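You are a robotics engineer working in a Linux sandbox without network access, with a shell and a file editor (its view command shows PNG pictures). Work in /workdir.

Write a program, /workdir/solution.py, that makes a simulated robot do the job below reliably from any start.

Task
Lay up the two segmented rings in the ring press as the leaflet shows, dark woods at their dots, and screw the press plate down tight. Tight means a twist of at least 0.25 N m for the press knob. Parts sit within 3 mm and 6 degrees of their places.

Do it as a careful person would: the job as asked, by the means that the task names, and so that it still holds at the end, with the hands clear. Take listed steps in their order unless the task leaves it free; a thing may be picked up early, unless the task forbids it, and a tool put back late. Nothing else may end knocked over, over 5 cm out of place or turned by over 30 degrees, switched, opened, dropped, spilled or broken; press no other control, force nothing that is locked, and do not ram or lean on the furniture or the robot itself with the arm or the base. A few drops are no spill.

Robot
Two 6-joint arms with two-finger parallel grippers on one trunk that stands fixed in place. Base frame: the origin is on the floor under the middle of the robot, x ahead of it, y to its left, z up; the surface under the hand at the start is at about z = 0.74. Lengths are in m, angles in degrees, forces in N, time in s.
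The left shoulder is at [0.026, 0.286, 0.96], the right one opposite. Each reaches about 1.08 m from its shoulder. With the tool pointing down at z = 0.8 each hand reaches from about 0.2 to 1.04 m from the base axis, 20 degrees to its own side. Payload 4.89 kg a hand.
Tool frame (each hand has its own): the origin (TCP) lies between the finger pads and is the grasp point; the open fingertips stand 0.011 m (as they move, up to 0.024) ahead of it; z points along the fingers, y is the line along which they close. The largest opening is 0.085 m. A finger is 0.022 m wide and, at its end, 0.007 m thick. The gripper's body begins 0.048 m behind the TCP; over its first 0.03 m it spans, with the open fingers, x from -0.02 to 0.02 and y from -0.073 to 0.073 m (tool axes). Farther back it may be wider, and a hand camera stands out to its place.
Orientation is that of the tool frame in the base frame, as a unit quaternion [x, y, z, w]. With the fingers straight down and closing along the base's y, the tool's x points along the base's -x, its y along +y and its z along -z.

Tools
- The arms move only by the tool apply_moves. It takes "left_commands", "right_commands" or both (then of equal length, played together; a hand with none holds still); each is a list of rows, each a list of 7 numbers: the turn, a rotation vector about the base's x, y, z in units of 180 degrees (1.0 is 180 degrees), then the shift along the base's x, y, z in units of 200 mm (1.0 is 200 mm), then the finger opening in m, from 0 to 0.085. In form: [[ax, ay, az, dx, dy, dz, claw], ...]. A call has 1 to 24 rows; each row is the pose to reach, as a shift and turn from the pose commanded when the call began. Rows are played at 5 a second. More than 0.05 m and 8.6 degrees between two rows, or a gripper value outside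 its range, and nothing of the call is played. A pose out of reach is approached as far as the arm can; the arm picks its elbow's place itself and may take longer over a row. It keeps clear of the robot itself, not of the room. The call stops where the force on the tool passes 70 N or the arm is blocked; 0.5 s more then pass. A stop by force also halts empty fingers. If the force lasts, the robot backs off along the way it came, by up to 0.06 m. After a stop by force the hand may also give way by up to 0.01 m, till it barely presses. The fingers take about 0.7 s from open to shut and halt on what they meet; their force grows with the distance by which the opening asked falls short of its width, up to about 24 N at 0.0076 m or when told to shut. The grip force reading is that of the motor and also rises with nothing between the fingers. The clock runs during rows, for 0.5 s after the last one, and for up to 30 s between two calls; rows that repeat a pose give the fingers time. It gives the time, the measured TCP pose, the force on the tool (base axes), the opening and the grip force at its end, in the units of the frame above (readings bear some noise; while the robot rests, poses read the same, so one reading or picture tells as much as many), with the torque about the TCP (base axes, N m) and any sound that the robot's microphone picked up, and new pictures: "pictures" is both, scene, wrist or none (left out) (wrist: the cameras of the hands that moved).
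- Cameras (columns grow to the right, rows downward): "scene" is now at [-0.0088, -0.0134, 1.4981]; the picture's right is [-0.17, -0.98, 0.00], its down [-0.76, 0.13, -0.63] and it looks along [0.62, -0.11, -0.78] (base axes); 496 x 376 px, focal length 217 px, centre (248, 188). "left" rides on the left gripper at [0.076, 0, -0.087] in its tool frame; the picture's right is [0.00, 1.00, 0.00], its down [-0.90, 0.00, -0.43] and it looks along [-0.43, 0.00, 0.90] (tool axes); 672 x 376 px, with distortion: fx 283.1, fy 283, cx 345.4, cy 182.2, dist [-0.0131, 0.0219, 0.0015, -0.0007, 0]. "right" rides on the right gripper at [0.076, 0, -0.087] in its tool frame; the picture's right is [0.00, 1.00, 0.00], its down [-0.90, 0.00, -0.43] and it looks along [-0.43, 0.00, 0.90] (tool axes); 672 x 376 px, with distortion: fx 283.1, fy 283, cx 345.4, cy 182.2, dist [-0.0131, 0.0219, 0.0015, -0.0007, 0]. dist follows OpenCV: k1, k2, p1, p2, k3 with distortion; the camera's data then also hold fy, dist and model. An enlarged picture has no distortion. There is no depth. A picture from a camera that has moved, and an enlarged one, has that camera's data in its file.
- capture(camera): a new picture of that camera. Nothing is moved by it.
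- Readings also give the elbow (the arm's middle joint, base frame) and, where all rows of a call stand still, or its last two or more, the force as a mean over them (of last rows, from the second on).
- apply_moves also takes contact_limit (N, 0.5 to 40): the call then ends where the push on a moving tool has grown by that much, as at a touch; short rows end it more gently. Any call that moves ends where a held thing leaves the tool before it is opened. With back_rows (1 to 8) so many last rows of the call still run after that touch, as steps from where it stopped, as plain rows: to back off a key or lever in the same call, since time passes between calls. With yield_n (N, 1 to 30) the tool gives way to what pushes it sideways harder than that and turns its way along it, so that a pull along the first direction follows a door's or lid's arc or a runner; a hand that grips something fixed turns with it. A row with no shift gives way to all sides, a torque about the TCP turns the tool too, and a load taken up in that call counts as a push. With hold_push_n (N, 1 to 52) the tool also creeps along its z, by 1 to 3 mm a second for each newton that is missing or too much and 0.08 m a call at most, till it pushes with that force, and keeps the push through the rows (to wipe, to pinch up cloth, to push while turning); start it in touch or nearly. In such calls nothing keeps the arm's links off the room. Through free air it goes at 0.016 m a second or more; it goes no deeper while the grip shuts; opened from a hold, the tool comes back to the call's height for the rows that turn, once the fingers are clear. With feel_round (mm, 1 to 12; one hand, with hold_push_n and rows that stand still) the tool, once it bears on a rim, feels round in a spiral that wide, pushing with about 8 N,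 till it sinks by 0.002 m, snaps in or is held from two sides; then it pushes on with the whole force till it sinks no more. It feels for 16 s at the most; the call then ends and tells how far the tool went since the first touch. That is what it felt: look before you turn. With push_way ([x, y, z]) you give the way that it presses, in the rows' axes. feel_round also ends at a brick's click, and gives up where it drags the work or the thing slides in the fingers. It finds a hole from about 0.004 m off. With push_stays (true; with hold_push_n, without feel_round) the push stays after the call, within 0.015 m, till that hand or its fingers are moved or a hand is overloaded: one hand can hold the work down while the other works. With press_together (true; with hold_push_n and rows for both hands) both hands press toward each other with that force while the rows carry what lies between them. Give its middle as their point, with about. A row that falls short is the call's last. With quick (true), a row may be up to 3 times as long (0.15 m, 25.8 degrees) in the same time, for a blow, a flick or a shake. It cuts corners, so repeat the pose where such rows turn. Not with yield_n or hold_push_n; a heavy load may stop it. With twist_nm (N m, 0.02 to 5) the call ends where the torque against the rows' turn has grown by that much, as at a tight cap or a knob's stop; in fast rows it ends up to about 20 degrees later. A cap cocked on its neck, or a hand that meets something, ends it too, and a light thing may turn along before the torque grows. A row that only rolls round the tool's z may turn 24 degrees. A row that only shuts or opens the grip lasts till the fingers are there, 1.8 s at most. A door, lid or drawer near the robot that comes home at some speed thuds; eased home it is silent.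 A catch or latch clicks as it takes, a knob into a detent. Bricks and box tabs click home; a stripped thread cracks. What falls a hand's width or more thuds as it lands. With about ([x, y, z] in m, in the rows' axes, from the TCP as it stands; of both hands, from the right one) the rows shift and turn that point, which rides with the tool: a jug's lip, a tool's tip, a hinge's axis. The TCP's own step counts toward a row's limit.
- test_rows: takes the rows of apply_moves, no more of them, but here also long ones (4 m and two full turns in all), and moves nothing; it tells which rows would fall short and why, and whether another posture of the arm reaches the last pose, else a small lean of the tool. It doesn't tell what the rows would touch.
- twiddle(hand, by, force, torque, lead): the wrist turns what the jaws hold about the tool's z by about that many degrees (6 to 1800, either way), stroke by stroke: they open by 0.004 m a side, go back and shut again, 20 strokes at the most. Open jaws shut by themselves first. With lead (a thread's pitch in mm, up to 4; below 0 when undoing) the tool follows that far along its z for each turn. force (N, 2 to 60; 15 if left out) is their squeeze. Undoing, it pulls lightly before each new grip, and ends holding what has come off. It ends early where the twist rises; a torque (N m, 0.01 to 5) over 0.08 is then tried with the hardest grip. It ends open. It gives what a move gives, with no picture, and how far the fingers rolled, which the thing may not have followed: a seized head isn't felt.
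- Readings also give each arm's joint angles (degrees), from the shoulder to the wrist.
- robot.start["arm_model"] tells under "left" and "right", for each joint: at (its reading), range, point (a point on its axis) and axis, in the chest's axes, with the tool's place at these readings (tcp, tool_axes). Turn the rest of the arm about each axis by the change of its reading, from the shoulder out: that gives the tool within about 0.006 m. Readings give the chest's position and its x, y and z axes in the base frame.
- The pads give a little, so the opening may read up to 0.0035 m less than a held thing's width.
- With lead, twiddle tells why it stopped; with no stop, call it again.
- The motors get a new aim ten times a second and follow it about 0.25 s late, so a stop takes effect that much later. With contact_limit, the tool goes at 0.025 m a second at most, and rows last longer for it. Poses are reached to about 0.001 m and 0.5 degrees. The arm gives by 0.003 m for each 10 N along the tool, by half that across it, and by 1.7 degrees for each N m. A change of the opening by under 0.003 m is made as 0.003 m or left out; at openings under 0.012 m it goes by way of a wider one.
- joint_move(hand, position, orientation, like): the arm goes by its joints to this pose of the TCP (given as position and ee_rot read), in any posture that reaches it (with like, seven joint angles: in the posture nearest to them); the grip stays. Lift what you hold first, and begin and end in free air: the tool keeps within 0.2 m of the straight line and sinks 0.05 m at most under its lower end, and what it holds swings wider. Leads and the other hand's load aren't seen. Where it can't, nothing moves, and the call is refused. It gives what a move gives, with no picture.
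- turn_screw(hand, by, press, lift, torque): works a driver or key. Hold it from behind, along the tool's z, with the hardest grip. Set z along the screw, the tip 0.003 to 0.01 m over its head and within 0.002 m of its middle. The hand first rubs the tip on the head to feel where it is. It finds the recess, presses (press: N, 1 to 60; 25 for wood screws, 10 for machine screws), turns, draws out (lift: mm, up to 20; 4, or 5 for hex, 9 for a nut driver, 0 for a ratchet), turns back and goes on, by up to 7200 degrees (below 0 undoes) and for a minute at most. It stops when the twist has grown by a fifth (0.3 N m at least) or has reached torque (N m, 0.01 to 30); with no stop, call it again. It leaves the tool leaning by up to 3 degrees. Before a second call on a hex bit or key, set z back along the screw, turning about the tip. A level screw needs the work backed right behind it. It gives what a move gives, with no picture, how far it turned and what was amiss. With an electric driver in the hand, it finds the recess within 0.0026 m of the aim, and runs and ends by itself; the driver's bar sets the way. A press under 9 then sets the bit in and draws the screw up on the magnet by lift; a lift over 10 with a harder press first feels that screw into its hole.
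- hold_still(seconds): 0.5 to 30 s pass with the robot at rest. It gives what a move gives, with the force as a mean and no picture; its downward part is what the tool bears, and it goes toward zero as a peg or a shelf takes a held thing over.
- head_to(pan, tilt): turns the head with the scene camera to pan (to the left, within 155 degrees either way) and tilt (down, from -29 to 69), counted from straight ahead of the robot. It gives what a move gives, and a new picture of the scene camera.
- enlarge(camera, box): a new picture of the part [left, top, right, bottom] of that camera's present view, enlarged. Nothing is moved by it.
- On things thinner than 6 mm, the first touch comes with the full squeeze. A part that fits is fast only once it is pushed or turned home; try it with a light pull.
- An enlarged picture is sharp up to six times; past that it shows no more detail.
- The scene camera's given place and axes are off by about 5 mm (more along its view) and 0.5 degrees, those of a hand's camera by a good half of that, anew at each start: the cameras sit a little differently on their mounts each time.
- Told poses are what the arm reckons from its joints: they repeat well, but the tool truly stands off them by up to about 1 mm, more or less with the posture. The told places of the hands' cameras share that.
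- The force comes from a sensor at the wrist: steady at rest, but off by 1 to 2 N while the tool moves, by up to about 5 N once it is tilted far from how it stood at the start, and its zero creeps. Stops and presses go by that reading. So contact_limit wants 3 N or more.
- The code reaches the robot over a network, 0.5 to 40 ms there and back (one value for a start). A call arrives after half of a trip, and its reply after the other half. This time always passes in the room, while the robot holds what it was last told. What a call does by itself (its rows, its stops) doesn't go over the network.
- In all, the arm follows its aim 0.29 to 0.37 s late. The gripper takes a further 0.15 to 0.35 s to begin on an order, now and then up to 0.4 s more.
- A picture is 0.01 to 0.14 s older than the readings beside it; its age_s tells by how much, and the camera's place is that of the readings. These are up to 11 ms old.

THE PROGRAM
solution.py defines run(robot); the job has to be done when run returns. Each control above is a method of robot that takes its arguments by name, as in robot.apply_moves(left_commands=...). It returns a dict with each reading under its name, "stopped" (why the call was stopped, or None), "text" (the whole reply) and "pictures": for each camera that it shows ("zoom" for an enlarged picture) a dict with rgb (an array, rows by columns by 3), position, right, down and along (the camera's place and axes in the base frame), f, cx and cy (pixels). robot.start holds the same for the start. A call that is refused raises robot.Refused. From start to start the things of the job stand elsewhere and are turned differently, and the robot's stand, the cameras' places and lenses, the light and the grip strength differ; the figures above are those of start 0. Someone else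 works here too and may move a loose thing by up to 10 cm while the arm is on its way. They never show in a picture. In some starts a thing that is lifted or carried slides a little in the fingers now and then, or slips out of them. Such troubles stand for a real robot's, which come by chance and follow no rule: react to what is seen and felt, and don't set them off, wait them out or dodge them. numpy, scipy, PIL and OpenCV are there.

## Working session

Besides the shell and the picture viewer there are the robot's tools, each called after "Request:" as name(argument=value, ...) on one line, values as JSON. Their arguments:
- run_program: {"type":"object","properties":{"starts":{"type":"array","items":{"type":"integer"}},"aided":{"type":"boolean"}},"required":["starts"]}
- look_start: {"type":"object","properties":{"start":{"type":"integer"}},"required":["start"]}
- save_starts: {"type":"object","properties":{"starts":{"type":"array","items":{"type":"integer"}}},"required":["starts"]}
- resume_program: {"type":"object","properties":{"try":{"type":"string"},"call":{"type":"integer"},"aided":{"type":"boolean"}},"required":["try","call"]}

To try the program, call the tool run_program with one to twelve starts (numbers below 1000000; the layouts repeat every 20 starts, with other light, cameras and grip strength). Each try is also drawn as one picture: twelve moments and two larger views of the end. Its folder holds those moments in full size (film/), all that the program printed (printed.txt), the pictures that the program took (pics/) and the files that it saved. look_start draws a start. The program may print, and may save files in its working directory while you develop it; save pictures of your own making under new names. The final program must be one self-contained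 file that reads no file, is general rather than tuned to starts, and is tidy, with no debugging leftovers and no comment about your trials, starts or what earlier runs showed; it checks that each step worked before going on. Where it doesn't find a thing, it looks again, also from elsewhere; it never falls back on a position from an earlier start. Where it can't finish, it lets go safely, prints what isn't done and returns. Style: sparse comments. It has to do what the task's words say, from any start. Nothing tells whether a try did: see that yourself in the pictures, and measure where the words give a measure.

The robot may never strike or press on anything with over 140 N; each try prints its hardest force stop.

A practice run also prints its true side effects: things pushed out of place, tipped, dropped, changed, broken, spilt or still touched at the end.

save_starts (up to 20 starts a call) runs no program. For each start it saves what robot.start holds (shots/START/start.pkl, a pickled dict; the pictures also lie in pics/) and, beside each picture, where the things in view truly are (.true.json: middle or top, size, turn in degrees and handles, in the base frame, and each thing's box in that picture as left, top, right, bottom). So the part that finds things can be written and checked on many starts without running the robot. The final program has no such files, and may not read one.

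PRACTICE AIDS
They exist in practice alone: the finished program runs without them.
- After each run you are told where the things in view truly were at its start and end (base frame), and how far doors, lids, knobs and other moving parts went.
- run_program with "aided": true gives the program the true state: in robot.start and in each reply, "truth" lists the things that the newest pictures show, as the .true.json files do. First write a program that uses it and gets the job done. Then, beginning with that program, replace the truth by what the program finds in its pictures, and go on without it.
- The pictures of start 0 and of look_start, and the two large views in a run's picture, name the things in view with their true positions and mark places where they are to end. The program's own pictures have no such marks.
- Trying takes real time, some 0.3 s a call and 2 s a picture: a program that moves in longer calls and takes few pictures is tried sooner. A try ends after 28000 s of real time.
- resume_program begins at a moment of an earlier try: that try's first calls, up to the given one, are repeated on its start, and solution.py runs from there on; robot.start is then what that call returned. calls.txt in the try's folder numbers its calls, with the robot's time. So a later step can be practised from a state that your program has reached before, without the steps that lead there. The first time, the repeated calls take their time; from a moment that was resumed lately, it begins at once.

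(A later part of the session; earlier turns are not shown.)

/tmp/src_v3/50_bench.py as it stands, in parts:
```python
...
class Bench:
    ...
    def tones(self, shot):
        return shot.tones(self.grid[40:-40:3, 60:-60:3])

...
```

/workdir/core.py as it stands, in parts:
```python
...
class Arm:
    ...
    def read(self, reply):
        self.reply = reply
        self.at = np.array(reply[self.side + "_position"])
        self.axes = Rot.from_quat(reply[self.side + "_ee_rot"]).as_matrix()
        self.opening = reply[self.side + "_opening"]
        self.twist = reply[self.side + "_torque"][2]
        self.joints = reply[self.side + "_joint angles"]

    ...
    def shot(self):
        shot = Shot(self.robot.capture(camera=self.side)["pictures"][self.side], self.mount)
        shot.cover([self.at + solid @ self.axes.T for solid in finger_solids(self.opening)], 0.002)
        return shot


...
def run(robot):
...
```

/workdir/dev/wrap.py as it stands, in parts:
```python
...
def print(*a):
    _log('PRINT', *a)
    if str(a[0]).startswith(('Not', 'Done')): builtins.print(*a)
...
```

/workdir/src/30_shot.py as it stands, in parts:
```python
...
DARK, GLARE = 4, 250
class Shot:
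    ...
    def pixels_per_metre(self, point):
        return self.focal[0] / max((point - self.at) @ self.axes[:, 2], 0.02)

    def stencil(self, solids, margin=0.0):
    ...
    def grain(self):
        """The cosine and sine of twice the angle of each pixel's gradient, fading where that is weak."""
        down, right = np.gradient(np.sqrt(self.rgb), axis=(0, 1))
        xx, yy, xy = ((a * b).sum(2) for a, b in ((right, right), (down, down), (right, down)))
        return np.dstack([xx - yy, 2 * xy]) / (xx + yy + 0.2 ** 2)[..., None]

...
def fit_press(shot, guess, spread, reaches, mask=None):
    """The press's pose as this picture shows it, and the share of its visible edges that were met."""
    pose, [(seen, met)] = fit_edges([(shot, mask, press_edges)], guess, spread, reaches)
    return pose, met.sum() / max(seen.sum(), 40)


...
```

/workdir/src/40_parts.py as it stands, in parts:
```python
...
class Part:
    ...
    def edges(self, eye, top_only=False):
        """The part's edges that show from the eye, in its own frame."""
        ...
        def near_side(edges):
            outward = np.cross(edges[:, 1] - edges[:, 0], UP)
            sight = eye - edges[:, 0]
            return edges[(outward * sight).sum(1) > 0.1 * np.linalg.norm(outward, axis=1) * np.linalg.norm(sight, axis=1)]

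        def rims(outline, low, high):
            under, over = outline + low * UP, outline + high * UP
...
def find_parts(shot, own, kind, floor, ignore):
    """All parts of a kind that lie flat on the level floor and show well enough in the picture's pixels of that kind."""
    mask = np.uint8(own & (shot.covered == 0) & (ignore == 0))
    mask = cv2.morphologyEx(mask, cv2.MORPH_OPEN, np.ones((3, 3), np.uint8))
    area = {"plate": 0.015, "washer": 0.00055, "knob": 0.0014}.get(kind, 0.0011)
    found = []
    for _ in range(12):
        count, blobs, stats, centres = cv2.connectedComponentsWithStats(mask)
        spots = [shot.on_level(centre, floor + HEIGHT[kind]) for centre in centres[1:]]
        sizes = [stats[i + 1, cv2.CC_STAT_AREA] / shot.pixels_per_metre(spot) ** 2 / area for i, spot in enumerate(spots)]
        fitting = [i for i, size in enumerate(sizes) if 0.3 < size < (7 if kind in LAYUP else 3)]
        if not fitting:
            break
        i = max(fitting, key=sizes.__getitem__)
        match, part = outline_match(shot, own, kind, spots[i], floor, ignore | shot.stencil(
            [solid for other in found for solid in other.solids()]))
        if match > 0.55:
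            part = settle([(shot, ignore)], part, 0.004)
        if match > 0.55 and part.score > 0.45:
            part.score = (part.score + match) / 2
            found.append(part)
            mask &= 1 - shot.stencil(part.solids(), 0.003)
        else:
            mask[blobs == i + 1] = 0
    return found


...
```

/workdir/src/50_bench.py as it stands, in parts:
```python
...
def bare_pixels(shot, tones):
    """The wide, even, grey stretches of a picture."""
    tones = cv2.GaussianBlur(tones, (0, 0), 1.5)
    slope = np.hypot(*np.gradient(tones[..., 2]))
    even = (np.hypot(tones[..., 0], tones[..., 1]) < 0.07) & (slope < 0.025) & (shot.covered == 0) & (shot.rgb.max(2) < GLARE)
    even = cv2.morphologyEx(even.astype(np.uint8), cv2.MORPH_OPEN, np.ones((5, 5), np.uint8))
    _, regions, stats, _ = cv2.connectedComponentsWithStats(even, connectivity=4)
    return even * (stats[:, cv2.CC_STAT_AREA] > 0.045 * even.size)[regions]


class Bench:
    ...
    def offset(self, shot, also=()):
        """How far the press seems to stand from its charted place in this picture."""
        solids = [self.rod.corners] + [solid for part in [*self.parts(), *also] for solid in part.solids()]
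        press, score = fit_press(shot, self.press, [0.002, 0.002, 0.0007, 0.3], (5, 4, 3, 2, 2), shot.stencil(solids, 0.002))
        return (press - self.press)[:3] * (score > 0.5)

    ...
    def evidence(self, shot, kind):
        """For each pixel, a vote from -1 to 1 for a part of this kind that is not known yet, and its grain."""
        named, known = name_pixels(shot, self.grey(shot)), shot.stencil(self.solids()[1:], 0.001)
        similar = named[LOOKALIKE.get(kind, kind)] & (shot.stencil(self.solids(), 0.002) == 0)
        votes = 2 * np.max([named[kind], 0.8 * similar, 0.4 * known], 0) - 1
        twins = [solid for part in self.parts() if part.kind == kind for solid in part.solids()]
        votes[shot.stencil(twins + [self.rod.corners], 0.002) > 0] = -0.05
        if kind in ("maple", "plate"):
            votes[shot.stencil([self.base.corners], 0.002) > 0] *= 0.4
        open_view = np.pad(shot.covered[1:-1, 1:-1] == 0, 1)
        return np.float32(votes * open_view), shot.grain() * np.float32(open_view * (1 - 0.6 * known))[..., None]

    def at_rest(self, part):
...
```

```bash
cd /workdir; cat src/60_plan.py
```

```text
# ---------------------------------------------------------------- planning

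LOOK_RISE = 0.032
OVER_FENCE = FENCE_H + 0.0015
SLIDE_IN = 0.006
LET_GO = 0.006
WIND_BACK = 140
PAST_TIPPING, KNOB_ON_RIM = 38, 98


@dataclass
class Grasp:
    """A way to hold a part: width is what lies between the pads, part is how it lies once they are shut."""
    pose: Pose
    width: float
    part: Part
    cost: float = 0.0


@dataclass
class Plan:
    arm: Arm
    part: Part
    grasp: Grasp
    opening: float
    target: Part
    cost: float


def grasps(part):
    def grasp(width, turn, lean, low, cost, ahead=0.0, offset=(0, 0, 0)):
        yaw = part.yaw + turn
        tips = part.to_base(np.array(offset)) + ahead * heading(yaw)
        tips[2] = part.at[2] + low + 0.011 * np.sin(np.radians(abs(lean)))
        return Grasp(pose_with(tip_reach(width) * UP, tips, yaw, lean), width, part, cost)

    if part.askew:
        return rough_grasps(part)
    if part.kind not in LAYUP:
        width, low, step = {"plate": (2 * HUB_R, PLATE_H + 0.002, 30), "washer": (2 * WASHER_R, 0.0018, 30),
                            "knob": (KNOB_ACROSS, 0.007, 60)}[part.kind]
        return [grasp(width, turn, lean, low, abs(lean) / 6)
                for turn in range(0, 360, step) for lean in (0, -10, 10, -20, 20)]
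    across = [grasp(SEG_W, turn, lean, 0.0085, cost + extra, ahead)
              for turn in (90, -90)
              for lean, cost in ((30, 0), (37, 0.2), (44, 1.5), (20, 1.5), (0, 4))
              for ahead, extra in ((-0.004, 0), (-0.001, 0.2), (-0.008, 2), (0.005, 2))]
    by_the_ends = [grasp(SEG_LENGTH[part.kind], turn, lean, 0.004, 10 + abs(lean) / 25 - 220 * out, offset=(out, 0, 0))
                   for turn in (0, 180) for lean in (0, 25, -25) for out in (0.009, 0.005)]
    return across + by_the_ends


def rough_grasps(part):
    """Ways to hold a part that does not lie flat, well enough to move it."""
    handle = part.solids()[part.kind == "plate"]
    spins = (0, 60, 120) if part.tilt > UPSIDE_DOWN else (0,)
    sides = {"plate": [1], "knob": [1], "washer": [2, 1]}.get(part.kind, [0, 2])
    found = []
    for spin, side, turn in itertools.product(spins, sides, (90, -90)):
        spun = Part(part.kind, part.at, part.axes @ rot_z(spin))
        normal = spun.axes[:, side]
        if abs(normal[2]) > 0.77:
            continue
        yaw, width = bearing(normal) + turn, np.ptp(handle @ heading(bearing(normal)))
        squared = spun.shifted(np.append([0, 0, 0], np.degrees(np.arcsin(normal[2])) * heading(bearing(normal) + 90)))
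        for lean, deep, ahead in itertools.product((0, 20, -20, 42, -35, 55, 70), (0.006, 0.001, -0.005), (0, 0.007, -0.007)):
            tips = handle.mean(0) + ahead * heading(yaw) + deep * Pose(UP, yaw, lean).axes[:, 2]
            rise = max(0, part.bottom + 0.0018 + 0.011 * np.sin(np.radians(abs(lean))) - tips[2])
            cost = abs(lean) / 30 + 300 * (0.006 - deep + rise) + 200 * abs(ahead) + 4 * abs(normal[2])
            found.append(Grasp(pose_with(tip_reach(width) * UP, tips + rise * UP, yaw, lean), width, squared, cost))
    return found


def carried(pose, part, target):
    """Where a hand that holds the part at this pose has to go to set it on the target."""
    angles = angles_of(target.axes @ part.axes.T @ pose.axes, pose.yaw)
    return pose_with((part.middle - pose.at) @ pose.axes, target.middle, *angles)


def way_in(place):
    """Shifts from a segment's seat on the way there: walnut from within the fence, light woods as wedges."""
    outward = place.axes[:, 0] * {"walnut": -0.0015, "purpleheart": 0.0}.get(place.kind, SLIDE_IN)
    low = (OVER_FENCE if place.kind == "maple" else 0.003) * UP
    return [outward + LOOK_RISE * UP, outward + low, low]


class Planner:
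    def __init__(self, bench, arms):
        self.bench, self.arms = bench, arms
        self.tried = []

    def ease(self, arm, poses, opening, part, ample):
        """The cost of these poses for their want of reach and room; infinite if they cannot be taken."""
        slack = min(arm.slack(pose) for pose in poses)
        if slack < 0:
            return np.inf
        room = min(self.bench.room(arm.body(pose, opening), but=part) for pose in poses)
        return np.inf if room < 0.0003 else 4 * max(0, 1 - slack / 0.04) ** 2 + 3 * max(0, 1 - room / ample)

    def taking(self, arm, part, grasp):
        """The cost of a grasp and the opening to come down with."""
        pose = arm.unwound(grasp.pose)
        poses = [pose, pose.moved(0.012 * UP), pose.moved(LOOK_RISE * UP)]
        best = (np.inf, None)
        for spare, cost in ((0.014, 0), (0.010, 0.7), (0.006, 2)):
            if cost < best[0]:
                cost += self.ease(arm, poses, grasp.width + spare, part, 0.004)
                best = min(best, (cost, grasp.width + spare), key=lambda pair: pair[0])
        repeats = sum(arm is other and flat_distance(part.at, at) < 0.01 and abs(wrap(pose.yaw - yaw)) < 25
                      for other, at, yaw in self.tried)
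        return best[0] + grasp.cost + 5 * repeats, best[1]

    def setting(self, arm, part, grasp, target):
        """The cost of setting the part on the target with this grasp."""
        seat = arm.unwound(carried(grasp.pose, grasp.part, target))
        to_screw = part.kind == "knob" and flat_distance(target.at, self.bench.centre) < BASE_HALF
        if abs(seat.roll) > 55 or not -45 < seat.lean < 75 or (to_screw and abs(seat.lean) > 4):
            return np.inf
        return (self.ease(arm, [seat], grasp.width, part, 0.001) / 2 + abs(seat.roll) / 20
                + self.ease(arm, [seat, seat.backed(0.05)], grasp.width + LET_GO, part, 0.002) / 2)

    def options(self, part, targets, busy):
        """For each target, the best plan that takes the part there, or None."""
        best = [None] * len(targets)
        for grasp, arm in itertools.product(sorted(grasps(part), key=lambda grasp: grasp.cost), self.arms):
            if all(plan and plan.cost < grasp.cost + 1.5 for plan in best):
                break
            cost, opening = self.taking(arm, part, grasp)
            cost += (arm is not busy) * 0.8 + 6 * max(0, -arm.sign * part.at[1])
            for i, target in enumerate(targets):
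                if cost < (best[i].cost if best[i] else np.inf):
                    if part.kind not in LAYUP and target in self.bench.places:
                        target = self.facing(arm, part, grasp, target)
                    total = cost + self.setting(arm, part, grasp, target)
                    if total < (best[i].cost if best[i] else np.inf):
                        taken = Grasp(arm.unwound(grasp.pose), grasp.width, grasp.part)
                        best[i] = Plan(arm, part, taken, opening, target, total)
        return best

    @staticmethod
    def facing(arm, part, grasp, target):
        """A round part's target, turned to suit the wrist, which is wound back for the knob."""
        yaw = arm.wrist(Pose(target.at))[3] + WIND_BACK * (part.kind == "knob")
        return Part(part.kind, target.at, rot_z(part.yaw + yaw - grasp.pose.yaw))

    def direct(self, parts, places, busy):
        """The best plan that fills one of the places and leaves good plans for the others."""
        plans = [self.options(part, places, busy) for part in parts]
        costs = np.array([[plan.cost if plan else 100.0 for plan in row] for row in plans])
        chosen = [plans[i][j] for i, j in zip(*linear_sum_assignment(costs)) if plans[i][j]]
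        return min(chosen, key=lambda plan: plan.cost, default=None)

    def relay(self, parts, busy):
        """A plan that moves one of the parts, or else a neighbour in its way, to a free spot."""
        neighbours = [other for other in self.bench.loose if other not in parts
                      and any(flat_distance(other.at, part.at) < 0.075 for part in parts)]
        for part in parts + neighbours:
            for targets in self.asides(part):
                plans = [plan for plan in self.options(part, targets, busy) if plan]
                if plans:
                    return min(plans, key=lambda plan: plan.cost)
        return None

    def slide(self, part):
        """The arm, the pose with shut fingers on the part's top and the shift that bring it most into the open."""
        bench = self.bench
        openness = bench.openness(part)
        core = part.middle + 0.7 * (edge_points(part.solids(), 0.005) - part.middle) * [1, 1, 0]
        for shift in sorted(np.vstack([ring_of(0.06, 24), ring_of(0.04, 24)]),
                            key=lambda shift: -openness[bench.cells(part.middle + shift)]):
            shifts = np.linspace(0.2, 1, 5)[:, None] * shift
            if bench.room(np.vstack(core + shifts[:, None]), but=part) < 0.002:
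                continue
            choices = []
            for arm, yaw, lean in itertools.product(self.arms, range(0, 360, 30), (0, 20)):
                pose = arm.unwound(pose_with(tip_reach(0) * UP, np.append(part.middle[:2], part.top), yaw, lean))
                poses = [pose.moved(step) for step in (LOOK_RISE * UP, 0.0, *shifts)]
                choices.append((self.ease(arm, poses, 0.0, part, ROOMY) + lean / 10 - arm.sign * part.at[1], arm, pose))
            cost, arm, pose = min(choices, key=lambda choice: choice[0])
            if cost < np.inf:
                return arm, pose, shift
        raise Trouble(f"there is no room to take a {part.kind}")

    def asides(self, part):
        """Groups of poses in which to set the part aside: flat, or else tipped so far that it falls the right way."""
        tips = [0]
        if part.askew:
            tips += [PAST_TIPPING, 180 - PAST_TIPPING] if part.kind in REVERSIBLE else [KNOB_ON_RIM] * (part.kind == "knob")
        for tip in tips:
            for spot in self.bench.free_spots(part)[:40:10]:
                turned = [Part(part.kind, spot, rot_z(yaw) @ rot_y(lean))
                          for yaw in (45, 135, 225, 315) for lean in {tip, -tip}]
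                yield [one.moved(spot - [*one.middle[:2], one.bottom]) for one in turned]

    def route(self, arm, start, goal, opening, held):
        """Poses that lead to the goal clear of everything, low and round the press where that can be."""
        load = np.empty((0, 3)) if held is None else edge_points(held.solids(), 0.01)

        def room(pose):
            return self.bench.room(np.vstack([arm.body(pose, opening), pose.at + load @ pose.axes.T]))

        def clear(pose):
            near_an_end = min(gap + 0.25 * np.linalg.norm(pose.at - end.at) for gap, end in zip(gaps, (start, goal)))
            return room(pose) + 0.001 > max(min(0.007, *gaps), min(0.002, near_an_end))

        gaps = room(start), room(goal)
        slack = min(0.0, arm.slack(start), arm.slack(goal)) - 0.001
        for _, way in sorted(self.ways(arm, start, goal, held is not None), key=lambda pair: pair[0]):
            path = [pose for a, b in zip([start] + way, way) for pose in a.steps_to(b, 0.015)]
            if all(arm.slack(pose) > slack for pose in path) and all(map(clear, path)):
                return way
        raise Setback("there is no clear way")

    def ways(self, arm, start, goal, laden):
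        """Ways to the goal with their costs: at several heights, by several detours, turning early or late."""
        centre = self.bench.centre
        detours = [[], [np.array([0.5, (start.at[1] + goal.at[1]) / 2])]]
        detours += [[centre + 0.17 * heading(bearing(goal.at - centre) + sense * 45 * k) for k in range(count, -1, -1)]
                    for count in range(5) for sense in (1, -1)[:1 + bool(count)]]
        lowest = min(start.at[2], goal.at[2])
        levels = [lowest] + [z for z in self.bench.table + np.array([0.10, 0.15, 0.20, 0.33]) if z > lowest]
        for z, detour in itertools.product(levels, detours):
            first, last = (pose.level(z) if z > pose.at[2] and arm.slack(pose.level(z)) > 0 else pose
                           for pose in (start, goal))
            points = np.array([first.at] + [np.append(point[:2], z) for point in detour] + [last.at])
            lengths = np.cumsum(np.linalg.norm(np.diff(points, axis=0, prepend=points[:1]), axis=1))
            samples = np.vstack([np.linspace(a, b, 1 + int(np.linalg.norm(a - b) / 0.01))
                                 for a, b in zip(points, points[1:])])
            over_press = 0.01 * (np.linalg.norm((samples - centre)[:, :2], axis=1) < 0.12).sum()
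            cost = lengths[-1] + (z - lowest) * (10 if laden else 1) + 4 * over_press * laden
            evenly = [Pose(point, *start.toward(goal, share).angles)
                      for point, share in zip(points, lengths / max(lengths[-1], 1e-9))]
            yield cost, evenly + [last, goal]
            yield cost + 0.5, [first] + [Pose(pose.at, pose.yaw) for pose in evenly] + [last, goal]
            for k in range(len(points)):
                yield cost + 0.3, ([Pose(point, *start.angles) for point in points[:k + 1]]
                                   + [Pose(point, *goal.angles) for point in points[k:]] + [goal])
```

```bash
cd /workdir; cat src/70_job.py
```

```text
# ---------------------------------------------------------------- the job

TOUCH = 4.0
TWIDDLE_NM, TIGHT_NM = 0.40, 0.35
STEPS_ALLOWED = 90


class Job:
    def __init__(self, robot):
        self.robot = robot
        self.arms = [Arm(robot, side) for side in ("left", "right")]
        self.bench = self.planner = self.busy = None
        self.held, self.width = None, 0.0
        self.lost, self.missing, self.unchecked = [], [], False

    def do(self):
        self.get_bearings()
        for _ in range(STEPS_ALLOWED):
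            try:
                if self.held:
                    self.put_by()
                elif self.lost:
                    self.missing.append(self.lost.pop())
                    if self.retrieve(self.missing[-1]):
                        self.missing.pop()
                elif self.unchecked:
                    self.review()
                elif self.missing:
                    self.search(self.missing.pop())
                elif self.bench.open_places():
                    self.fill_one(self.bench.open_places())
                else:
                    return
            except Setback as setback:
                print("Trying again:", setback)
        raise Trouble("too many steps had to be repeated")

    def left_to_do(self):
        if self.bench is None:
            return "everything"
        kinds = [place.kind for place in self.bench.places if place not in self.bench.laid]
        return ", ".join(f"{kinds.count(kind)} {kind}" for kind in dict.fromkeys(kinds)) or "nothing"

    def withdraw(self):
        """Set down what is held and take the hand clear."""
        arm = self.busy
        if self.held:
            try:
                self.put_by()
            except (Setback, Trouble):
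                if self.held:
                    arm.go(arm.pose.level(self.bench.table + 0.015), contact_limit=TOUCH)
                    self.let_go(arm)
        if arm:
            try:
                self.park()
            except Setback:
                arm.go(arm.pose.moved(0.1 * UP))

    # Getting about

    def move(self, arm, *poses, **options):
        """Arm.go, with a check that what the hand held is still there."""
        arrived = arm.go(*poses, **options)
        if self.held and (arm.opening < 0.6 * self.width or "left the tool" in (arm.reply["stopped"] or "")):
            self.lose(self.held.held_by(arm))
            arm.go(arm.pose.moved(0.05 * UP), grip=self.width)
            raise Setback(f"a {self.lost[-1].kind} slipped out")
        return arrived

    def lose(self, part):
        self.held = None
        self.bench.forget(part)
        self.lost.append(part)
        self.unchecked |= flat_distance(part.at, self.bench.centre) < (0.20 if part.kind == "plate" else 0.13)

    def travel(self, arm, goal, opening=0.0, lift=0.0):
        if self.busy not in (None, arm):
            self.park()
        self.busy = arm
        if not self.held and abs(opening - arm.opening) > 0.003:
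            self.set_fingers(arm, opening)
        top = arm.pose.at[2] + lift
        for _ in range(3):
            start = arm.pose.level(max(top, arm.pose.at[2]))
            way = self.planner.route(arm, start, goal, max(opening, arm.opening), self.held)
            if self.move(arm, start, *way, grip=opening, settle=1):
                return
        raise Setback("the arm did not get through")

    def set_fingers(self, arm, opening):
        """Open or shut the empty hand, first lifting it as far as the fingers need."""
        for rise in np.arange(0, 0.2, 0.02):
            pose = arm.pose.moved(rise * UP)
            if all(self.bench.room(arm.body(pose, width)) > 0.004 for width in np.linspace(arm.opening, opening, 5)):
                break
        if rise:
            arm.go(pose)
        arm.go(grip=opening)

    def park(self):
        self.travel(self.busy, self.busy.home, self.busy.grip)
        self.busy = None

    # Looking

    def view(self, arm, poses, opening):
        """A list with a picture from the first of the poses that the hand gets to, if any."""
        for pose in itertools.islice((pose for pose in poses if self.planner.ease(arm, [pose], WIDE, None, ROOMY) < 3), 2):
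            with suppress(Setback):
                self.travel(arm, pose, opening)
                return [arm.shot()]
        return []

    def get_bearings(self):
        self.chart_from(self.find_press())
        for arm in self.arms:
            arm.go(arm.home)
        shots, presses = [], []
        for arm in self.arms:
            overview = self.overview(arm)
            presses.append(self.calibrate(arm, overview))
            shots += overview
        self.chart_from(np.mean(presses, 0))
        self.take_in(shots)

    def chart_from(self, press):
        self.bench = Bench(press)
        self.planner = Planner(self.bench, self.arms)

    def take_in(self, shots):
        for shot in shots:
            self.bench.observe(shot)
        self.bench.chart(shots)

    def find_press(self):
        picture = self.robot.start["pictures"]["scene"]
        for pan, tilt in ((0, 45), (20, 40), (-20, 40), (0, 55), (0, 30)):
            score, press = spot_press(Shot(picture))
            if score > 0.55:
                return press
            picture = self.robot.head_to(pan=pan, tilt=tilt)["pictures"]["scene"]
        raise Trouble("the ring press was not found")

    def overview(self, arm, aside=0.17, ahead=0.0):
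        shots = []
        for x, lean in ((-0.21, 22), (-0.12, 12), (-0.02, 3), (0.06, -12)):
            pose = pose_with(LENS, self.bench.centre + [x + ahead, arm.sign * aside, 0.29], 0, lean)
            shots += self.view(arm, [pose.moved([-back, 0, 0]) for back in (0, 0.04, 0.08)], 0.0)
        return shots

    def calibrate(self, arm, overview):
        """Find how the hand's camera sits, from pictures of the press. Returns the press's pose."""
        for extra in (0, 25, -25):
            shots = []
            for yaw, lean in ((-20, -20), (60, 15), (-110, 15), (-20, 10)):
                poses = [looking_at(self.bench.centre, 0.25, arm.sign * (yaw + extra), share * lean) for share in (1, 0.5, 0)]
                self.travel(arm, max(poses, key=lambda pose: min(arm.slack(pose), 0.02)), WIDE)
                shots.append(arm.shot())
            press, mount, score = calibrate(shots, overview)
            if score > 0.7:
                arm.mount = mount
                return press
        raise Trouble(f"the {arm.side} camera did not show the press clearly")

    def survey(self, point, turn=0):
        """Pictures of a point from three sides, as far as can be from where nothing hides it."""
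        def hidden(pose):
            return self.bench.room(point + np.linspace(0.1, 0.5, 25)[:, None] * (pose.at + pose.axes @ LENS - point)) < 0.003

        arm, shots = self.busy, []
        for lean, aside in ((17, 28), (-10, 0), (17, -28)):
            poses = [arm.unwound(looking_at(point, away, turn + yaw, lean - less, aside))
                     for yaw, less, away in itertools.product((0, 45, -45, 90, -90, 180), (0, 12), (0.24, 0.28))]
            shots += self.view(arm, sorted(poses, key=hidden), WIDE)
        if len(shots) < 2:
            raise Setback("there is no good view")
        return shots

    def retrieve(self, lost, turn=0):
        """Look for a part round about where it was last known, however it lies now. Returns whether none is lacking."""
        bench, part = self.bench, lost
        for more, enough in ((0, BEYOND_DOUBT), (50, LIKELY)):
            near = bench.surface((part if part.score > 0.2 else lost).middle) + 0.01 * UP
            shots = self.survey(near, -self.busy.sign * (turn + more))
            bench.chart(shots)
            part = bench.locate(shots, lost.kind, near)
            found = part.score > enough and bench.credible(part)
            if found:
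                bench.enter(part.fallen_from(lost))
            for shot in shots:
                bench.observe(shot)
            bench.chart()
            if found or not bench.lacks(lost.kind):
                return True
        return False

    def search(self, lost):
        """Look over the whole table and the press again, from other places each time."""
        bench = self.bench
        for aside, ahead, turn in ((0.17, 0.0, -40), (0.27, -0.05, 90), (0.05, 0.04, 20)):
            for arm in sorted(self.arms, key=lambda arm: arm is not self.busy):
                if bench.lacks(lost.kind):
                    self.take_in(self.overview(arm, aside, ahead))
            for where in (lost, Part(lost.kind, bench.centre)):
                with suppress(Setback):
                    if not bench.lacks(lost.kind) or self.retrieve(where, turn):
                        return
        raise Trouble(f"a {lost.kind} was not found")

    def measure(self, shots, place):
        """The laid part as the pictures show it, counted from the press."""
        guess = self.bench.laid[place]
        return settle(self.bench.hiding(shots, guess.top), guess, 0.003, tilt=2 * (len(shots) > 1), top_only=True)

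    def aligned(self, shot):
        shot.at = shot.at - self.bench.offset(shot)
        return shot

    def inspect(self, arm, place):
        """Enter a part that was just let go as laid; unless it shows in its place, a review is due."""
        laid = self.bench.laid
        laid[place] = place
        part = self.measure([self.aligned(arm.shot())], place)
        good = part.score > 0.6 and part.fills(place)
        if good:
            laid[place] = part
        self.unchecked |= not good or (place.kind in LAYUP and len(laid) % 8 == 0)

    def review(self):
        """Measure the uppermost laid parts from above, and give up those that are out of place."""
        laid = self.bench.laid
        if laid:
            level = max(place.at[2] for place in laid)
            shots = [self.aligned(shot) for shot in self.survey(np.append(self.bench.centre[:2], level + SEG_H))]
            for place in [place for place in laid if place.at[2] == level]:
                part = self.measure(shots, place)
                del laid[place]
                if part.score < 0.55:
                    self.lost.append(place)
                else:
                    self.bench.enter(self.bench.at_rest(part))
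        self.unchecked = False

    # Taking

    def fill_one(self, places):
        kind, strays = places[0].kind, self.bench.strays()
        parts = strays[:1] or [part for part in self.bench.loose if part.kind == kind]
        if not parts:
            return self.search(Part(kind, self.bench.centre))
        parts.sort(key=lambda part: (part.score < SURE, flat_distance(part.at, self.bench.centre)))
        parts = parts[:len(places)]
        ready = parts[0].kind == kind and not parts[0].askew and len(strays) < 2
        direct = ready and self.planner.direct(parts, places, self.busy)
        plan = direct or self.planner.relay(parts, self.busy)
        if plan is None:
            return self.slide_out(parts[0])
        self.take(plan)
        place = min(places, key=lambda place: flat_distance(place.at, plan.target.at))
        if not direct:
            self.set_aside(plan.arm, plan.target)
        elif kind in LAYUP:
            self.lay(plan.arm, place)
        elif kind == "knob":
            self.screw(plan.arm, plan.target, place)
        else:
            self.slip_over_rod(plan.arm, plan.target, place)

    def slide_out(self, part):
        """Draw a part that cannot be gripped where it lies into the open, under the fingertips."""
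        arm, pose, shift = self.planner.slide(part)
        self.travel(arm, pose.moved(LOOK_RISE * UP))
        if not arm.go(pose.moved(-0.006 * UP), contact_limit=TOUCH):
            arm.go(arm.pose.moved(shift), stride=0.004, hold_push_n=TOUCH)
            arm.resync()
        arm.go(arm.pose.moved(0.04 * UP))
        self.lose(part.moved(shift))

    def take(self, plan):
        arm, part = plan.arm, plan.part
        self.planner.tried.append((arm, part.at, plan.grasp.pose.yaw))
        self.travel(arm, plan.grasp.pose.moved(LOOK_RISE * UP), plan.opening)
        grasp, opening = plan.grasp, plan.opening
        if not part.askew:
            part = self.look_closely(arm, part)
            grasp = Grasp(carried(grasp.pose, plan.part, part), grasp.width, part)
            cost, opening = self.planner.taking(arm, part, grasp)
            if cost == np.inf:
                raise Setback(f"a {part.kind} has less room than it seemed")
        above = grasp.pose.moved(LOOK_RISE * UP)
        arm.go(above, grip=opening)
        if arm.go(grasp.pose, contact_limit=TOUCH + 1):
            arm.go(grip=0.0)
            least = 0.005 if part.askew else grasp.width - 0.004
            if least < arm.opening < grasp.width + 0.005:
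                self.bench.forget(part)
                self.held, self.width = grasp.part.within(arm), arm.opening
                self.held.at[1] *= part.askew or grasp.width > 0.05
                return
            arm.go(grip=opening)
        arm.go(arm.pose.level(above.at[2]))
        self.lose(part)
        raise Setback(f"the grip on a {part.kind} failed")

    def look_closely(self, arm, expected):
        """The part under the hand, if it lies as expected."""
        bench, kind, shot = self.bench, expected.kind, arm.shot()
        near = [part for part in bench.observe(shot) if part.kind == kind and flat_distance(part.at, expected.at) < 0.022]
        bench.forget(expected)
        if not near:
            part = settle(bench.hiding([shot], expected.top), expected, 0.004, top_only=expected.at[2] > bench.table)
            if part.score < 0.7:
                self.lose(expected)
                raise Setback(f"a {kind} is not where it was")
            near = [part]
            bench.loose.append(part)
        part = near[0]
        turn = wrap(part.yaw - expected.yaw, {"knob": 60, "plate": 1, "washer": 1}.get(kind, 360))
        if abs(turn) > 10 or flat_distance(part.at, expected.at) > 0.005:
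            self.planner.tried.pop()
            raise Setback(f"a {kind} lies otherwise than it seemed")
        part.axes = rot_z(expected.yaw + turn)
        return part

    def look_at_held(self, arm, shot):
        """Measure how the part sits in the fingers, where it may have slid."""
        guess, views = self.held.held_by(arm), [(shot, None)]
        ahead, closing = heading(arm.pose.yaw), arm.axes[:, 1]
        freedoms = np.array([[*0.003 * ahead, 0, 0, 0], [*0.0004 * closing, 0, 0, 0], [*0.0005 * UP, 0, 0, 0],
                             [0, 0, 0, *1.0 * closing], [0, 0, 0, *(3 if guess.kind == "knob" else 0.5) * UP]])
        part = fit_part(views, guess, freedoms, (7, 5, 3, 2, 2))
        if part.score < 0.85:
            slid = best_of(fit_part(views, guess.moved(shift * ahead - sink * UP), freedoms * np.c_[[1, 1, 3, 1, 1]],
                                    (7, 5, 3, 2, 2))
                           for shift in (-0.006, 0, 0.006) for sink in (0.002, 0.006))
            part = slid if slid.score > part.score + 0.15 else part
        if part.score > 0.5:
            self.held = part.within(arm)
        return part

    # Putting down

    def seat_pose(self, arm, target):
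        return arm.unwound(carried(arm.pose, self.held.held_by(arm.pose), target))

    def setting(self, arm, target):
        part = self.held.held_by(arm.pose)
        return self.planner.setting(arm, part, Grasp(arm.pose, self.width, part), target)

    def line_up(self, arm, target, shift):
        """Bring the held part to the shift from its target, by sight. Returns the hand's pose at the seat."""
        hover = self.seat_pose(arm, target).moved(shift)
        self.travel(arm, hover, lift=0.05 * (flat_distance(arm.at, hover.at) > 0.005 or arm.at[2] < hover.at[2] - 0.005))
        shot = arm.shot()
        seen = self.look_at_held(arm, shot)
        seat = self.seat_pose(arm, target).moved(self.bench.offset(shot, [seen]))
        if flat_distance(seat.moved(shift).at, hover.at) > 0.004 and self.setting(arm, target) == np.inf:
            raise Setback(f"the {target.kind} has slid in the fingers")
        self.move(arm, seat.moved(shift))
        return seat

    def let_go(self, arm, spare=LET_GO):
        self.held = None
        arm.go(grip=self.width + spare)
        arm.go(arm.pose.backed(0.04))

    def lay(self, arm, place):
        shifts = way_in(place)
        seat = self.line_up(arm, place, shifts[0])
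        self.move(arm, *(seat.moved(shift) for shift in shifts[1:]), seat.moved(-0.0025 * UP), contact_limit=TOUCH)
        if arm.at[2] - seat.at[2] > 0.013:
            self.unchecked = True
            raise Setback(f"the {place.kind} met something on its way in")
        if arm.at[2] - seat.at[2] > 0.002:
            inward = seat.moved(-0.0008 * place.axes[:, 0])
            raised = arm.pose.moved(0.002 * UP)
            self.move(arm, raised, inward.level(raised.at[2]))
            self.move(arm, inward.moved(-0.0025 * UP), contact_limit=TOUCH + 2)
        self.unchecked |= arm.at[2] - seat.at[2] > 0.0025
        self.let_go(arm)
        self.inspect(arm, place)

    def onto_rod(self, arm, target, depth):
        """Lower the held part over the rod's tip by depth. Returns the hand's pose at the seat."""
        tip = self.bench.centre[2] + ROD_H - target.at[2]
        for _ in range(3):
            seat = self.line_up(arm, target, (tip + 0.006) * UP)
            goal = seat.moved((tip - depth) * UP)
            self.move(arm, goal.moved(-0.002 * UP), stride=0.01, contact_limit=TOUCH + 2)
            if arm.at[2] - goal.at[2] > min(0.003, depth / 2):
                self.move(arm, settle=2, hold_push_n=6, feel_round=4, push_way=[0, 0, -1])
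                arm.resync()
            if arm.at[2] - goal.at[2] < min(0.003, depth / 2):
                return seat
            self.move(arm, arm.pose.level(seat.at[2] + tip + 0.006))
        raise Setback(f"the {target.kind} did not go over the rod")

    def slip_over_rod(self, arm, target, place):
        self.onto_rod(arm, target, self.bench.centre[2] + ROD_H - place.at[2])
        self.let_go(arm, 0.012)
        self.inspect(arm, place)

    def screw(self, arm, target, place):
        seat = self.onto_rod(arm, target, 0.003)
        self.move(arm, arm.pose.moved(yaw=-2 * WIND_BACK), hold_push_n=4)
        arm.resync()
        started = arm.pose
        self.move(arm, started.moved(0.0045 * UP), settle=1)
        if arm.at[2] - started.at[2] > 0.003:
            raise Setback("the knob did not take the thread")
        self.move(arm, arm.pose.moved(-0.003 * UP))
        self.held = None
        for _ in range(8):
            arm.read(self.robot.twiddle(hand=arm.side, by=900, lead=PITCH_MM, torque=TWIDDLE_NM))
            arm.resync()
            gone = arm.opening < 0.03
            tight = not gone and arm.reply["stopped"] and self.feels_tight(arm)
            if gone or tight:
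                break
        down = arm.at[2] - seat.at[2] < 0.004
        arm.go(grip=0.06)
        arm.go(arm.pose.moved(0.04 * UP))
        if gone:
            self.lose(place)
            raise Setback("the knob fell off")
        if not (tight and down):
            raise Trouble("the knob did not come down tight")
        self.bench.laid[place] = place

    def feels_tight(self, arm):
        """Turn the knob on in small steps till it bears the twist, if it does."""
        zero, twists = arm.twist, [0.0, 0.0]
        arm.go(grip=0.0)
        while len(twists) < 12 and np.mean(twists[-2:]) < TIGHT_NM:
            arm.go(arm.pose.moved(yaw=-2), settle=2)
            twists.append(arm.twist - zero)
        arm.go(grip=0.06)
        return np.mean(twists[-2:]) >= TIGHT_NM

    def put_by(self):
        """Set the held part on a free spot, to take it anew."""
        arm = self.busy
        for targets in self.planner.asides(self.held.held_by(arm.pose)):
            target = min(targets, key=lambda target: self.setting(arm, target))
            if self.setting(arm, target) < np.inf:
                return self.set_aside(arm, target)
        raise Trouble(f"there is no free spot for the {self.held.kind}")

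    def set_aside(self, arm, target):
        seat = self.seat_pose(arm, target)
        self.travel(arm, seat.moved(LOOK_RISE * UP), lift=0.05)
        self.move(arm, seat.moved(-0.004 * UP), contact_limit=TOUCH)
        self.let_go(arm)
        self.lose(target)


def run(robot):
    job = Job(robot)
    try:
        job.do()
    except (Trouble, Setback, robot.Refused) as trouble:
        print(f"Not finished: {trouble}. Left to do: {job.left_to_do()}.")
    else:
        print("Done: both rings are laid up and the press plate is screwed down tight.")
    job.withdraw()
```

```bash
cd /workdir; ./mk.sh; python -m pyflakes core.py 2>&1 | head; awk 'length>120{print FILENAME": "FNR": "length}' src/*.py; sed -n 295,312p src/40_parts.py; cat dev/x_drop.py; cat dev/wrap.py | head -80; cat dev/ev.sh; python - <<'E'
import ast,re,collections
src=open('core.py').read()
t=ast.parse(src)
names=collections.Counter(re.findall(r'[A-Za-z_]\w*',src))
defs=set()
for n in ast.walk(t):
    if isinstance(n,(ast.FunctionDef,ast.ClassDef)): defs.add(n.name)
    if isinstance(n,ast.Name) and isinstance(n.ctx,ast.Store): defs.add(n.id)
    if isinstance(n,ast.Attribute) and isinstance(n.ctx,ast.Store): defs.add(n.attr)
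    if isinstance(n,ast.arg): defs.add(n.arg)
    if isinstance(n,ast.alias): defs.add(n.asname or n.name)
print([d for d in defs if names[d]<2])
E
```

```text
python3.13: No module named pyflakes
src/40_parts.py: 121: 122
src/40_parts.py: 225: 121
src/40_parts.py: 233: 122
src/50_bench.py: 28: 126
src/50_bench.py: 112: 125
src/50_bench.py: 194: 122
src/50_bench.py: 235: 125
src/60_plan.py: 68: 126
src/60_plan.py: 190: 124
src/70_job.py: 111: 123
src/70_job.py: 159: 126
src/70_job.py: 171: 125
src/70_job.py: 311: 122
src/70_job.py: 356: 121
        for spread in np.geomspace(1, 0.1, 16):
            count = tries * len(turns)
            noise = chance.normal(0, spread, (count, 6)) * (np.arange(count) % tries > 0)[:, None]
            turns = Rot.from_rotvec(0.2 * noise[:, 3:]).as_matrix() @ np.repeat(turns, tries, 0)
            middles = np.repeat(middles, tries, 0) + self.size / 8 * noise[:, :3] * [1, 1, 2]
            points = self.corners @ turns.swapaxes(1, 2)
            middles[:, 2] = np.maximum(middles[:, 2], floor - points[..., 2].min(1))
            merits = 0
            for shot, running, grain, scale in zip(shots, sums, grains, pixels):
                uv, blur = np.float32(shot.project(points + middles[:, None])), 1 + spread * scale / 10
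                eyes = np.einsum("ni,nij->nj", shot.at - middles, turns)
                edges = self.edges_along(cv2.GaussianBlur(grain, (0, 0), blur), uv, eyes)
                merits = merits + self.votes_within(running, uv) / scale ** 2 + 0.1 * blur * edges / scale
            best = np.arange(0, count, tries) + merits.reshape(-1, tries).argmax(1)
            best = best[np.argsort(-merits[best])[:int(0.85 * len(best))]]
            middles, turns = middles[best], turns[best]
        corners = self.corners @ turns.swapaxes(1, 2) + middles[:, None]
        unlike = []

_rng = [None]; _move = Job.move; _last = [0]
STEPS_ALLOWED = 100
def _move2(job, arm, *poses, **options):
    if _rng[0] is None: _rng[0] = np.random.default_rng(int(abs(job.bench.centre[0]) * 1e6) % 100000)
    r = _rng[0]
    if job.held and 'grip' in options:
        if _last[0] <= 0 and r.random() < _P.get(job.held.kind, _P['seg']):
            _last[0] = 1
            path = [p for a, b in zip((arm.pose,) + poses, poses) for p in a.steps_to(b, 0.04)]
            k = int(r.integers(1, min(len(path), _KMAX) + 1)); path = (path + path[-1:] * 4)[:k + 3]
            if k > 12:
                arm.go(*path[:k - 6], grip=0.0, stride=0.05); path = path[k - 6:]; k = 6
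            rows = [[*Rot.from_matrix(p.axes @ arm.aim_axes.T).as_rotvec() / np.pi, *(p.at - arm.aim_at) / 0.2, 0.0 if i < k - 1 else min(0.085, job.width + 0.02)] for i, p in enumerate(path)]
            _log('INJECT', job.held.kind, k, 'of', len(path))
            arm.read(job.robot.apply_moves(**{arm.side + '_commands': np.array(rows).tolist()})); arm.resync(); arm.opening = 0.0
            arm.go(grip=0.06); job.lose(job.held.held_by(arm)); arm.go(arm.pose.moved(0.05 * UP))
            raise Setback('injected drop')
        _last[0] -= 1
    return _move(job, arm, *poses, **options)
Job.move = _move2
_P = dict(seg=0.25, plate=0.8, washer=0.8, knob=0.8); _KMAX = 99


# ======== development wrapper ========
import builtins, traceback, pickle, os, time as _time
np.set_printoptions(precision=4, suppress=True, linewidth=200)
_LOG = open('log.txt', 'w'); _N = [0]; _T = [0.0]; _TRUTH = [None]; _PIC = [0]; _JOB = [None]
def _log(*a):
    builtins.print(f'[{_N[0]} {_T[0]:.0f}s]', *a, file=_LOG, flush=True)
def print(*a):
    _log('PRINT', *a)
    if str(a[0]).startswith(('Not', 'Done')): builtins.print(*a)
class _Proxy:
    def __init__(self, r): self._r = r
    def __getattr__(self, name):
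        f = getattr(self._r, name)
        if name in ('start', 'Refused'): return f
        def call(**k):
            r = f(**k); _N[0] += 1; _T[0] = r.get('t', _T[0])
            if r.get('truth'): _TRUTH[0] = r['truth']
            if name not in ('capture', 'enlarge'):
                side = k.get('hand') or ('left' if 'left_commands' in k else 'right')
                opts = {a: (len(b) if a.endswith('commands') else b) for a, b in k.items()}
                extra = [l for l in r['text'].splitlines() if not l.startswith(('t:', 'left_', 'right_', 'chest', 'head pan', 'left joints', 'right joints'))]
                _log('  .', name, opts, np.array(r[side + '_position']), 'F', np.round(r[side + '_force'], 1), 'T', r[side + '_torque'][2], 'o', r[side + '_opening'], '|', r['stopped'], '|', ' / '.join(extra)[:600])
            return r
        return call
def _overlay(shot, pts, tag, mask=None):
    im = np.clip(shot.rgb[:, :, ::-1], 0, 255).astype(np.uint8); im = cv2.resize(im, None, fx=2, fy=2)
    uv = shot.project(pts); ok = shot.sees(uv, mask)
    for u, o in zip(uv, ok): cv2.circle(im, tuple(((u + 0.5) * 2 - 0.5).round().astype(int).tolist()), 1, (0, 255, 0) if o else (0, 0, 255), -1)
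    cv2.imwrite(f'ov_{_N[0]:04d}_{tag}.jpg', im)
def _mm(v): return np.round(np.asarray(v) * 1000, 1)
def _desc(p): return f'{p.kind} {_mm(p.at)} yaw {p.yaw:.1f} tilt {p.tilt:.1f} s {p.score:.2f}'
def _after(cls, name):
    def deco(hook):
        orig = getattr(cls, name)
        def f(*a, **k):
            r = orig(*a, **k)
            try: hook(r, *a, **k)
            except Exception: _log(traceback.format_exc())
            return r
        setattr(cls, name, f)
    return deco
def _before(cls, name):
    def deco(hook):
        orig = getattr(cls, name)
        def f(*a, **k):
            try: hook(*a, **k)
            except Exception: _log(traceback.format_exc())
            return orig(*a, **k)
        setattr(cls, name, f)
    return deco
def _true_near(p):
    T = _TRUTH[0]
    if not T: return ''
    T = T['things'] if isinstance(T, dict) else T
    t = min(T, key=lambda t: np.linalg.norm(np.array(t['centre']) - p.middle))
    return f" true-est {_mm(np.array(t['centre']) - p.middle)} {wrap(t['yaw'] - p.yaw):.1f} ttilt {t.get('tilt')}"
#!/bin/bash
# compact event log of a run
grep -E 'TAKE|INJECT|RETRIEVED|PRINT|Traceback|Error' $1/log.txt | sed -E 's/; loose.*//; s/ open [0-9.]+//; s/ s 0.00$//; s/purpleheart/pur/g; s/RETRIEVED [a-z]+/GOT/; s/PRINT Trying again:/!/; s/\.[0-9]([] ])/\1/g; s/ +/ /g; s/ [0-9]+s\]/]/' | grep -v 'injected drop' | cut -c1-170
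['run']
```

```bash
cd /workdir; cp -r src /tmp/src_v4; python - <<'E'
def sub(f, a, b):
    s = open(f).read(); assert s.count(a) == 1, (f, a, s.count(a)); open(f, 'w').write(s.replace(a, b))
f='src/40_parts.py'
sub(f, """            sight = eye - edges[:, 0]
            return edges[(outward * sight).sum(1) > 0.1 * np.linalg.norm(outward, axis=1) * np.linalg.norm(sight, axis=1)]
""", """            sight = eye - edges[:, 0]
            grazing = 0.1 * np.linalg.norm(outward, axis=1) * np.linalg.norm(sight, axis=1)
            return edges[(outward * sight).sum(1) > grazing]
""")
sub(f, '''"""All parts of a kind that lie flat on the level floor and show well enough in the picture's pixels of that kind."""''',
 '''"""All parts of a kind that lie flat on the level floor and show well enough; own are the pixels of that kind."""''')
sub(f, """        sizes = [stats[i + 1, cv2.CC_STAT_AREA] / shot.pixels_per_metre(spot) ** 2 / area for i, spot in enumerate(spots)]
""", """        sizes = [pixels / shot.pixels_per_metre(spot) ** 2 / area
                 for pixels, spot in zip(stats[1:, cv2.CC_STAT_AREA], spots)]
""")
sub(f, "count, blobs, stats, centres = cv2.connectedComponentsWithStats(mask)", "_, blobs, stats, centres = cv2.connectedComponentsWithStats(mask)")
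f='src/50_bench.py'
sub(f, """    even = (np.hypot(tones[..., 0], tones[..., 1]) < 0.07) & (slope < 0.025) & (shot.covered == 0) & (shot.rgb.max(2) < GLARE)
""", """    readable = (shot.covered == 0) & (shot.rgb.max(2) < GLARE)
    even = (np.hypot(tones[..., 0], tones[..., 1]) < 0.07) & (slope < 0.025) & readable
""")
sub(f, """        press, score = fit_press(shot, self.press, [0.002, 0.002, 0.0007, 0.3], (5, 4, 3, 2, 2), shot.stencil(solids, 0.002))
""", """        hidden = shot.stencil(solids, 0.002)
        press, score = fit_press(shot, self.press, [0.002, 0.002, 0.0007, 0.3], (5, 4, 3, 2, 2), hidden)
""")
sub(f, """        return np.float32(votes * open_view), shot.grain() * np.float32(open_view * (1 - 0.6 * known))[..., None]
""", """        weight = np.float32(open_view * (1 - 0.6 * known))
        return np.float32(votes * open_view), shot.grain() * weight[..., None]
""") if False else None
import subprocess
print(subprocess.run("awk 'length>120{print FILENAME\": \"FNR\": \"$0}' src/*.py", shell=True, capture_output=True, text=True).stdout)
E
```

```text
src/50_bench.py: 196:         """The part levelled if it nearly is and put on the table if it nearly is; a tilted round one gets its y level."""
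src/50_bench.py: 237:             rising = np.where(board[i], np.minimum(before + BOARD_SLOPE * self.CELL, BOARD_H), np.maximum(before, UPRIGHT_H))
src/60_plan.py: 68:         for lean, deep, ahead in itertools.product((0, 20, -20, 42, -35, 55, 70), (0.006, 0.001, -0.005), (0, 0.007, -0.007)):
src/60_plan.py: 190:             tips += [PAST_TIPPING, 180 - PAST_TIPPING] if part.kind in REVERSIBLE else [KNOB_ON_RIM] * (part.kind == "knob")
src/70_job.py: 111:         for pose in itertools.islice((pose for pose in poses if self.planner.ease(arm, [pose], WIDE, None, ROOMY) < 3), 2):
src/70_job.py: 159:                 poses = [looking_at(self.bench.centre, 0.25, arm.sign * (yaw + extra), share * lean) for share in (1, 0.5, 0)]
src/70_job.py: 171:             return self.bench.room(point + np.linspace(0.1, 0.5, 25)[:, None] * (pose.at + pose.axes @ LENS - point)) < 0.003
src/70_job.py: 311:         near = [part for part in bench.observe(shot) if part.kind == kind and flat_distance(part.at, expected.at) < 0.022]
src/70_job.py: 356:         self.travel(arm, hover, lift=0.05 * (flat_distance(arm.at, hover.at) > 0.005 or arm.at[2] < hover.at[2] - 0.005))
```

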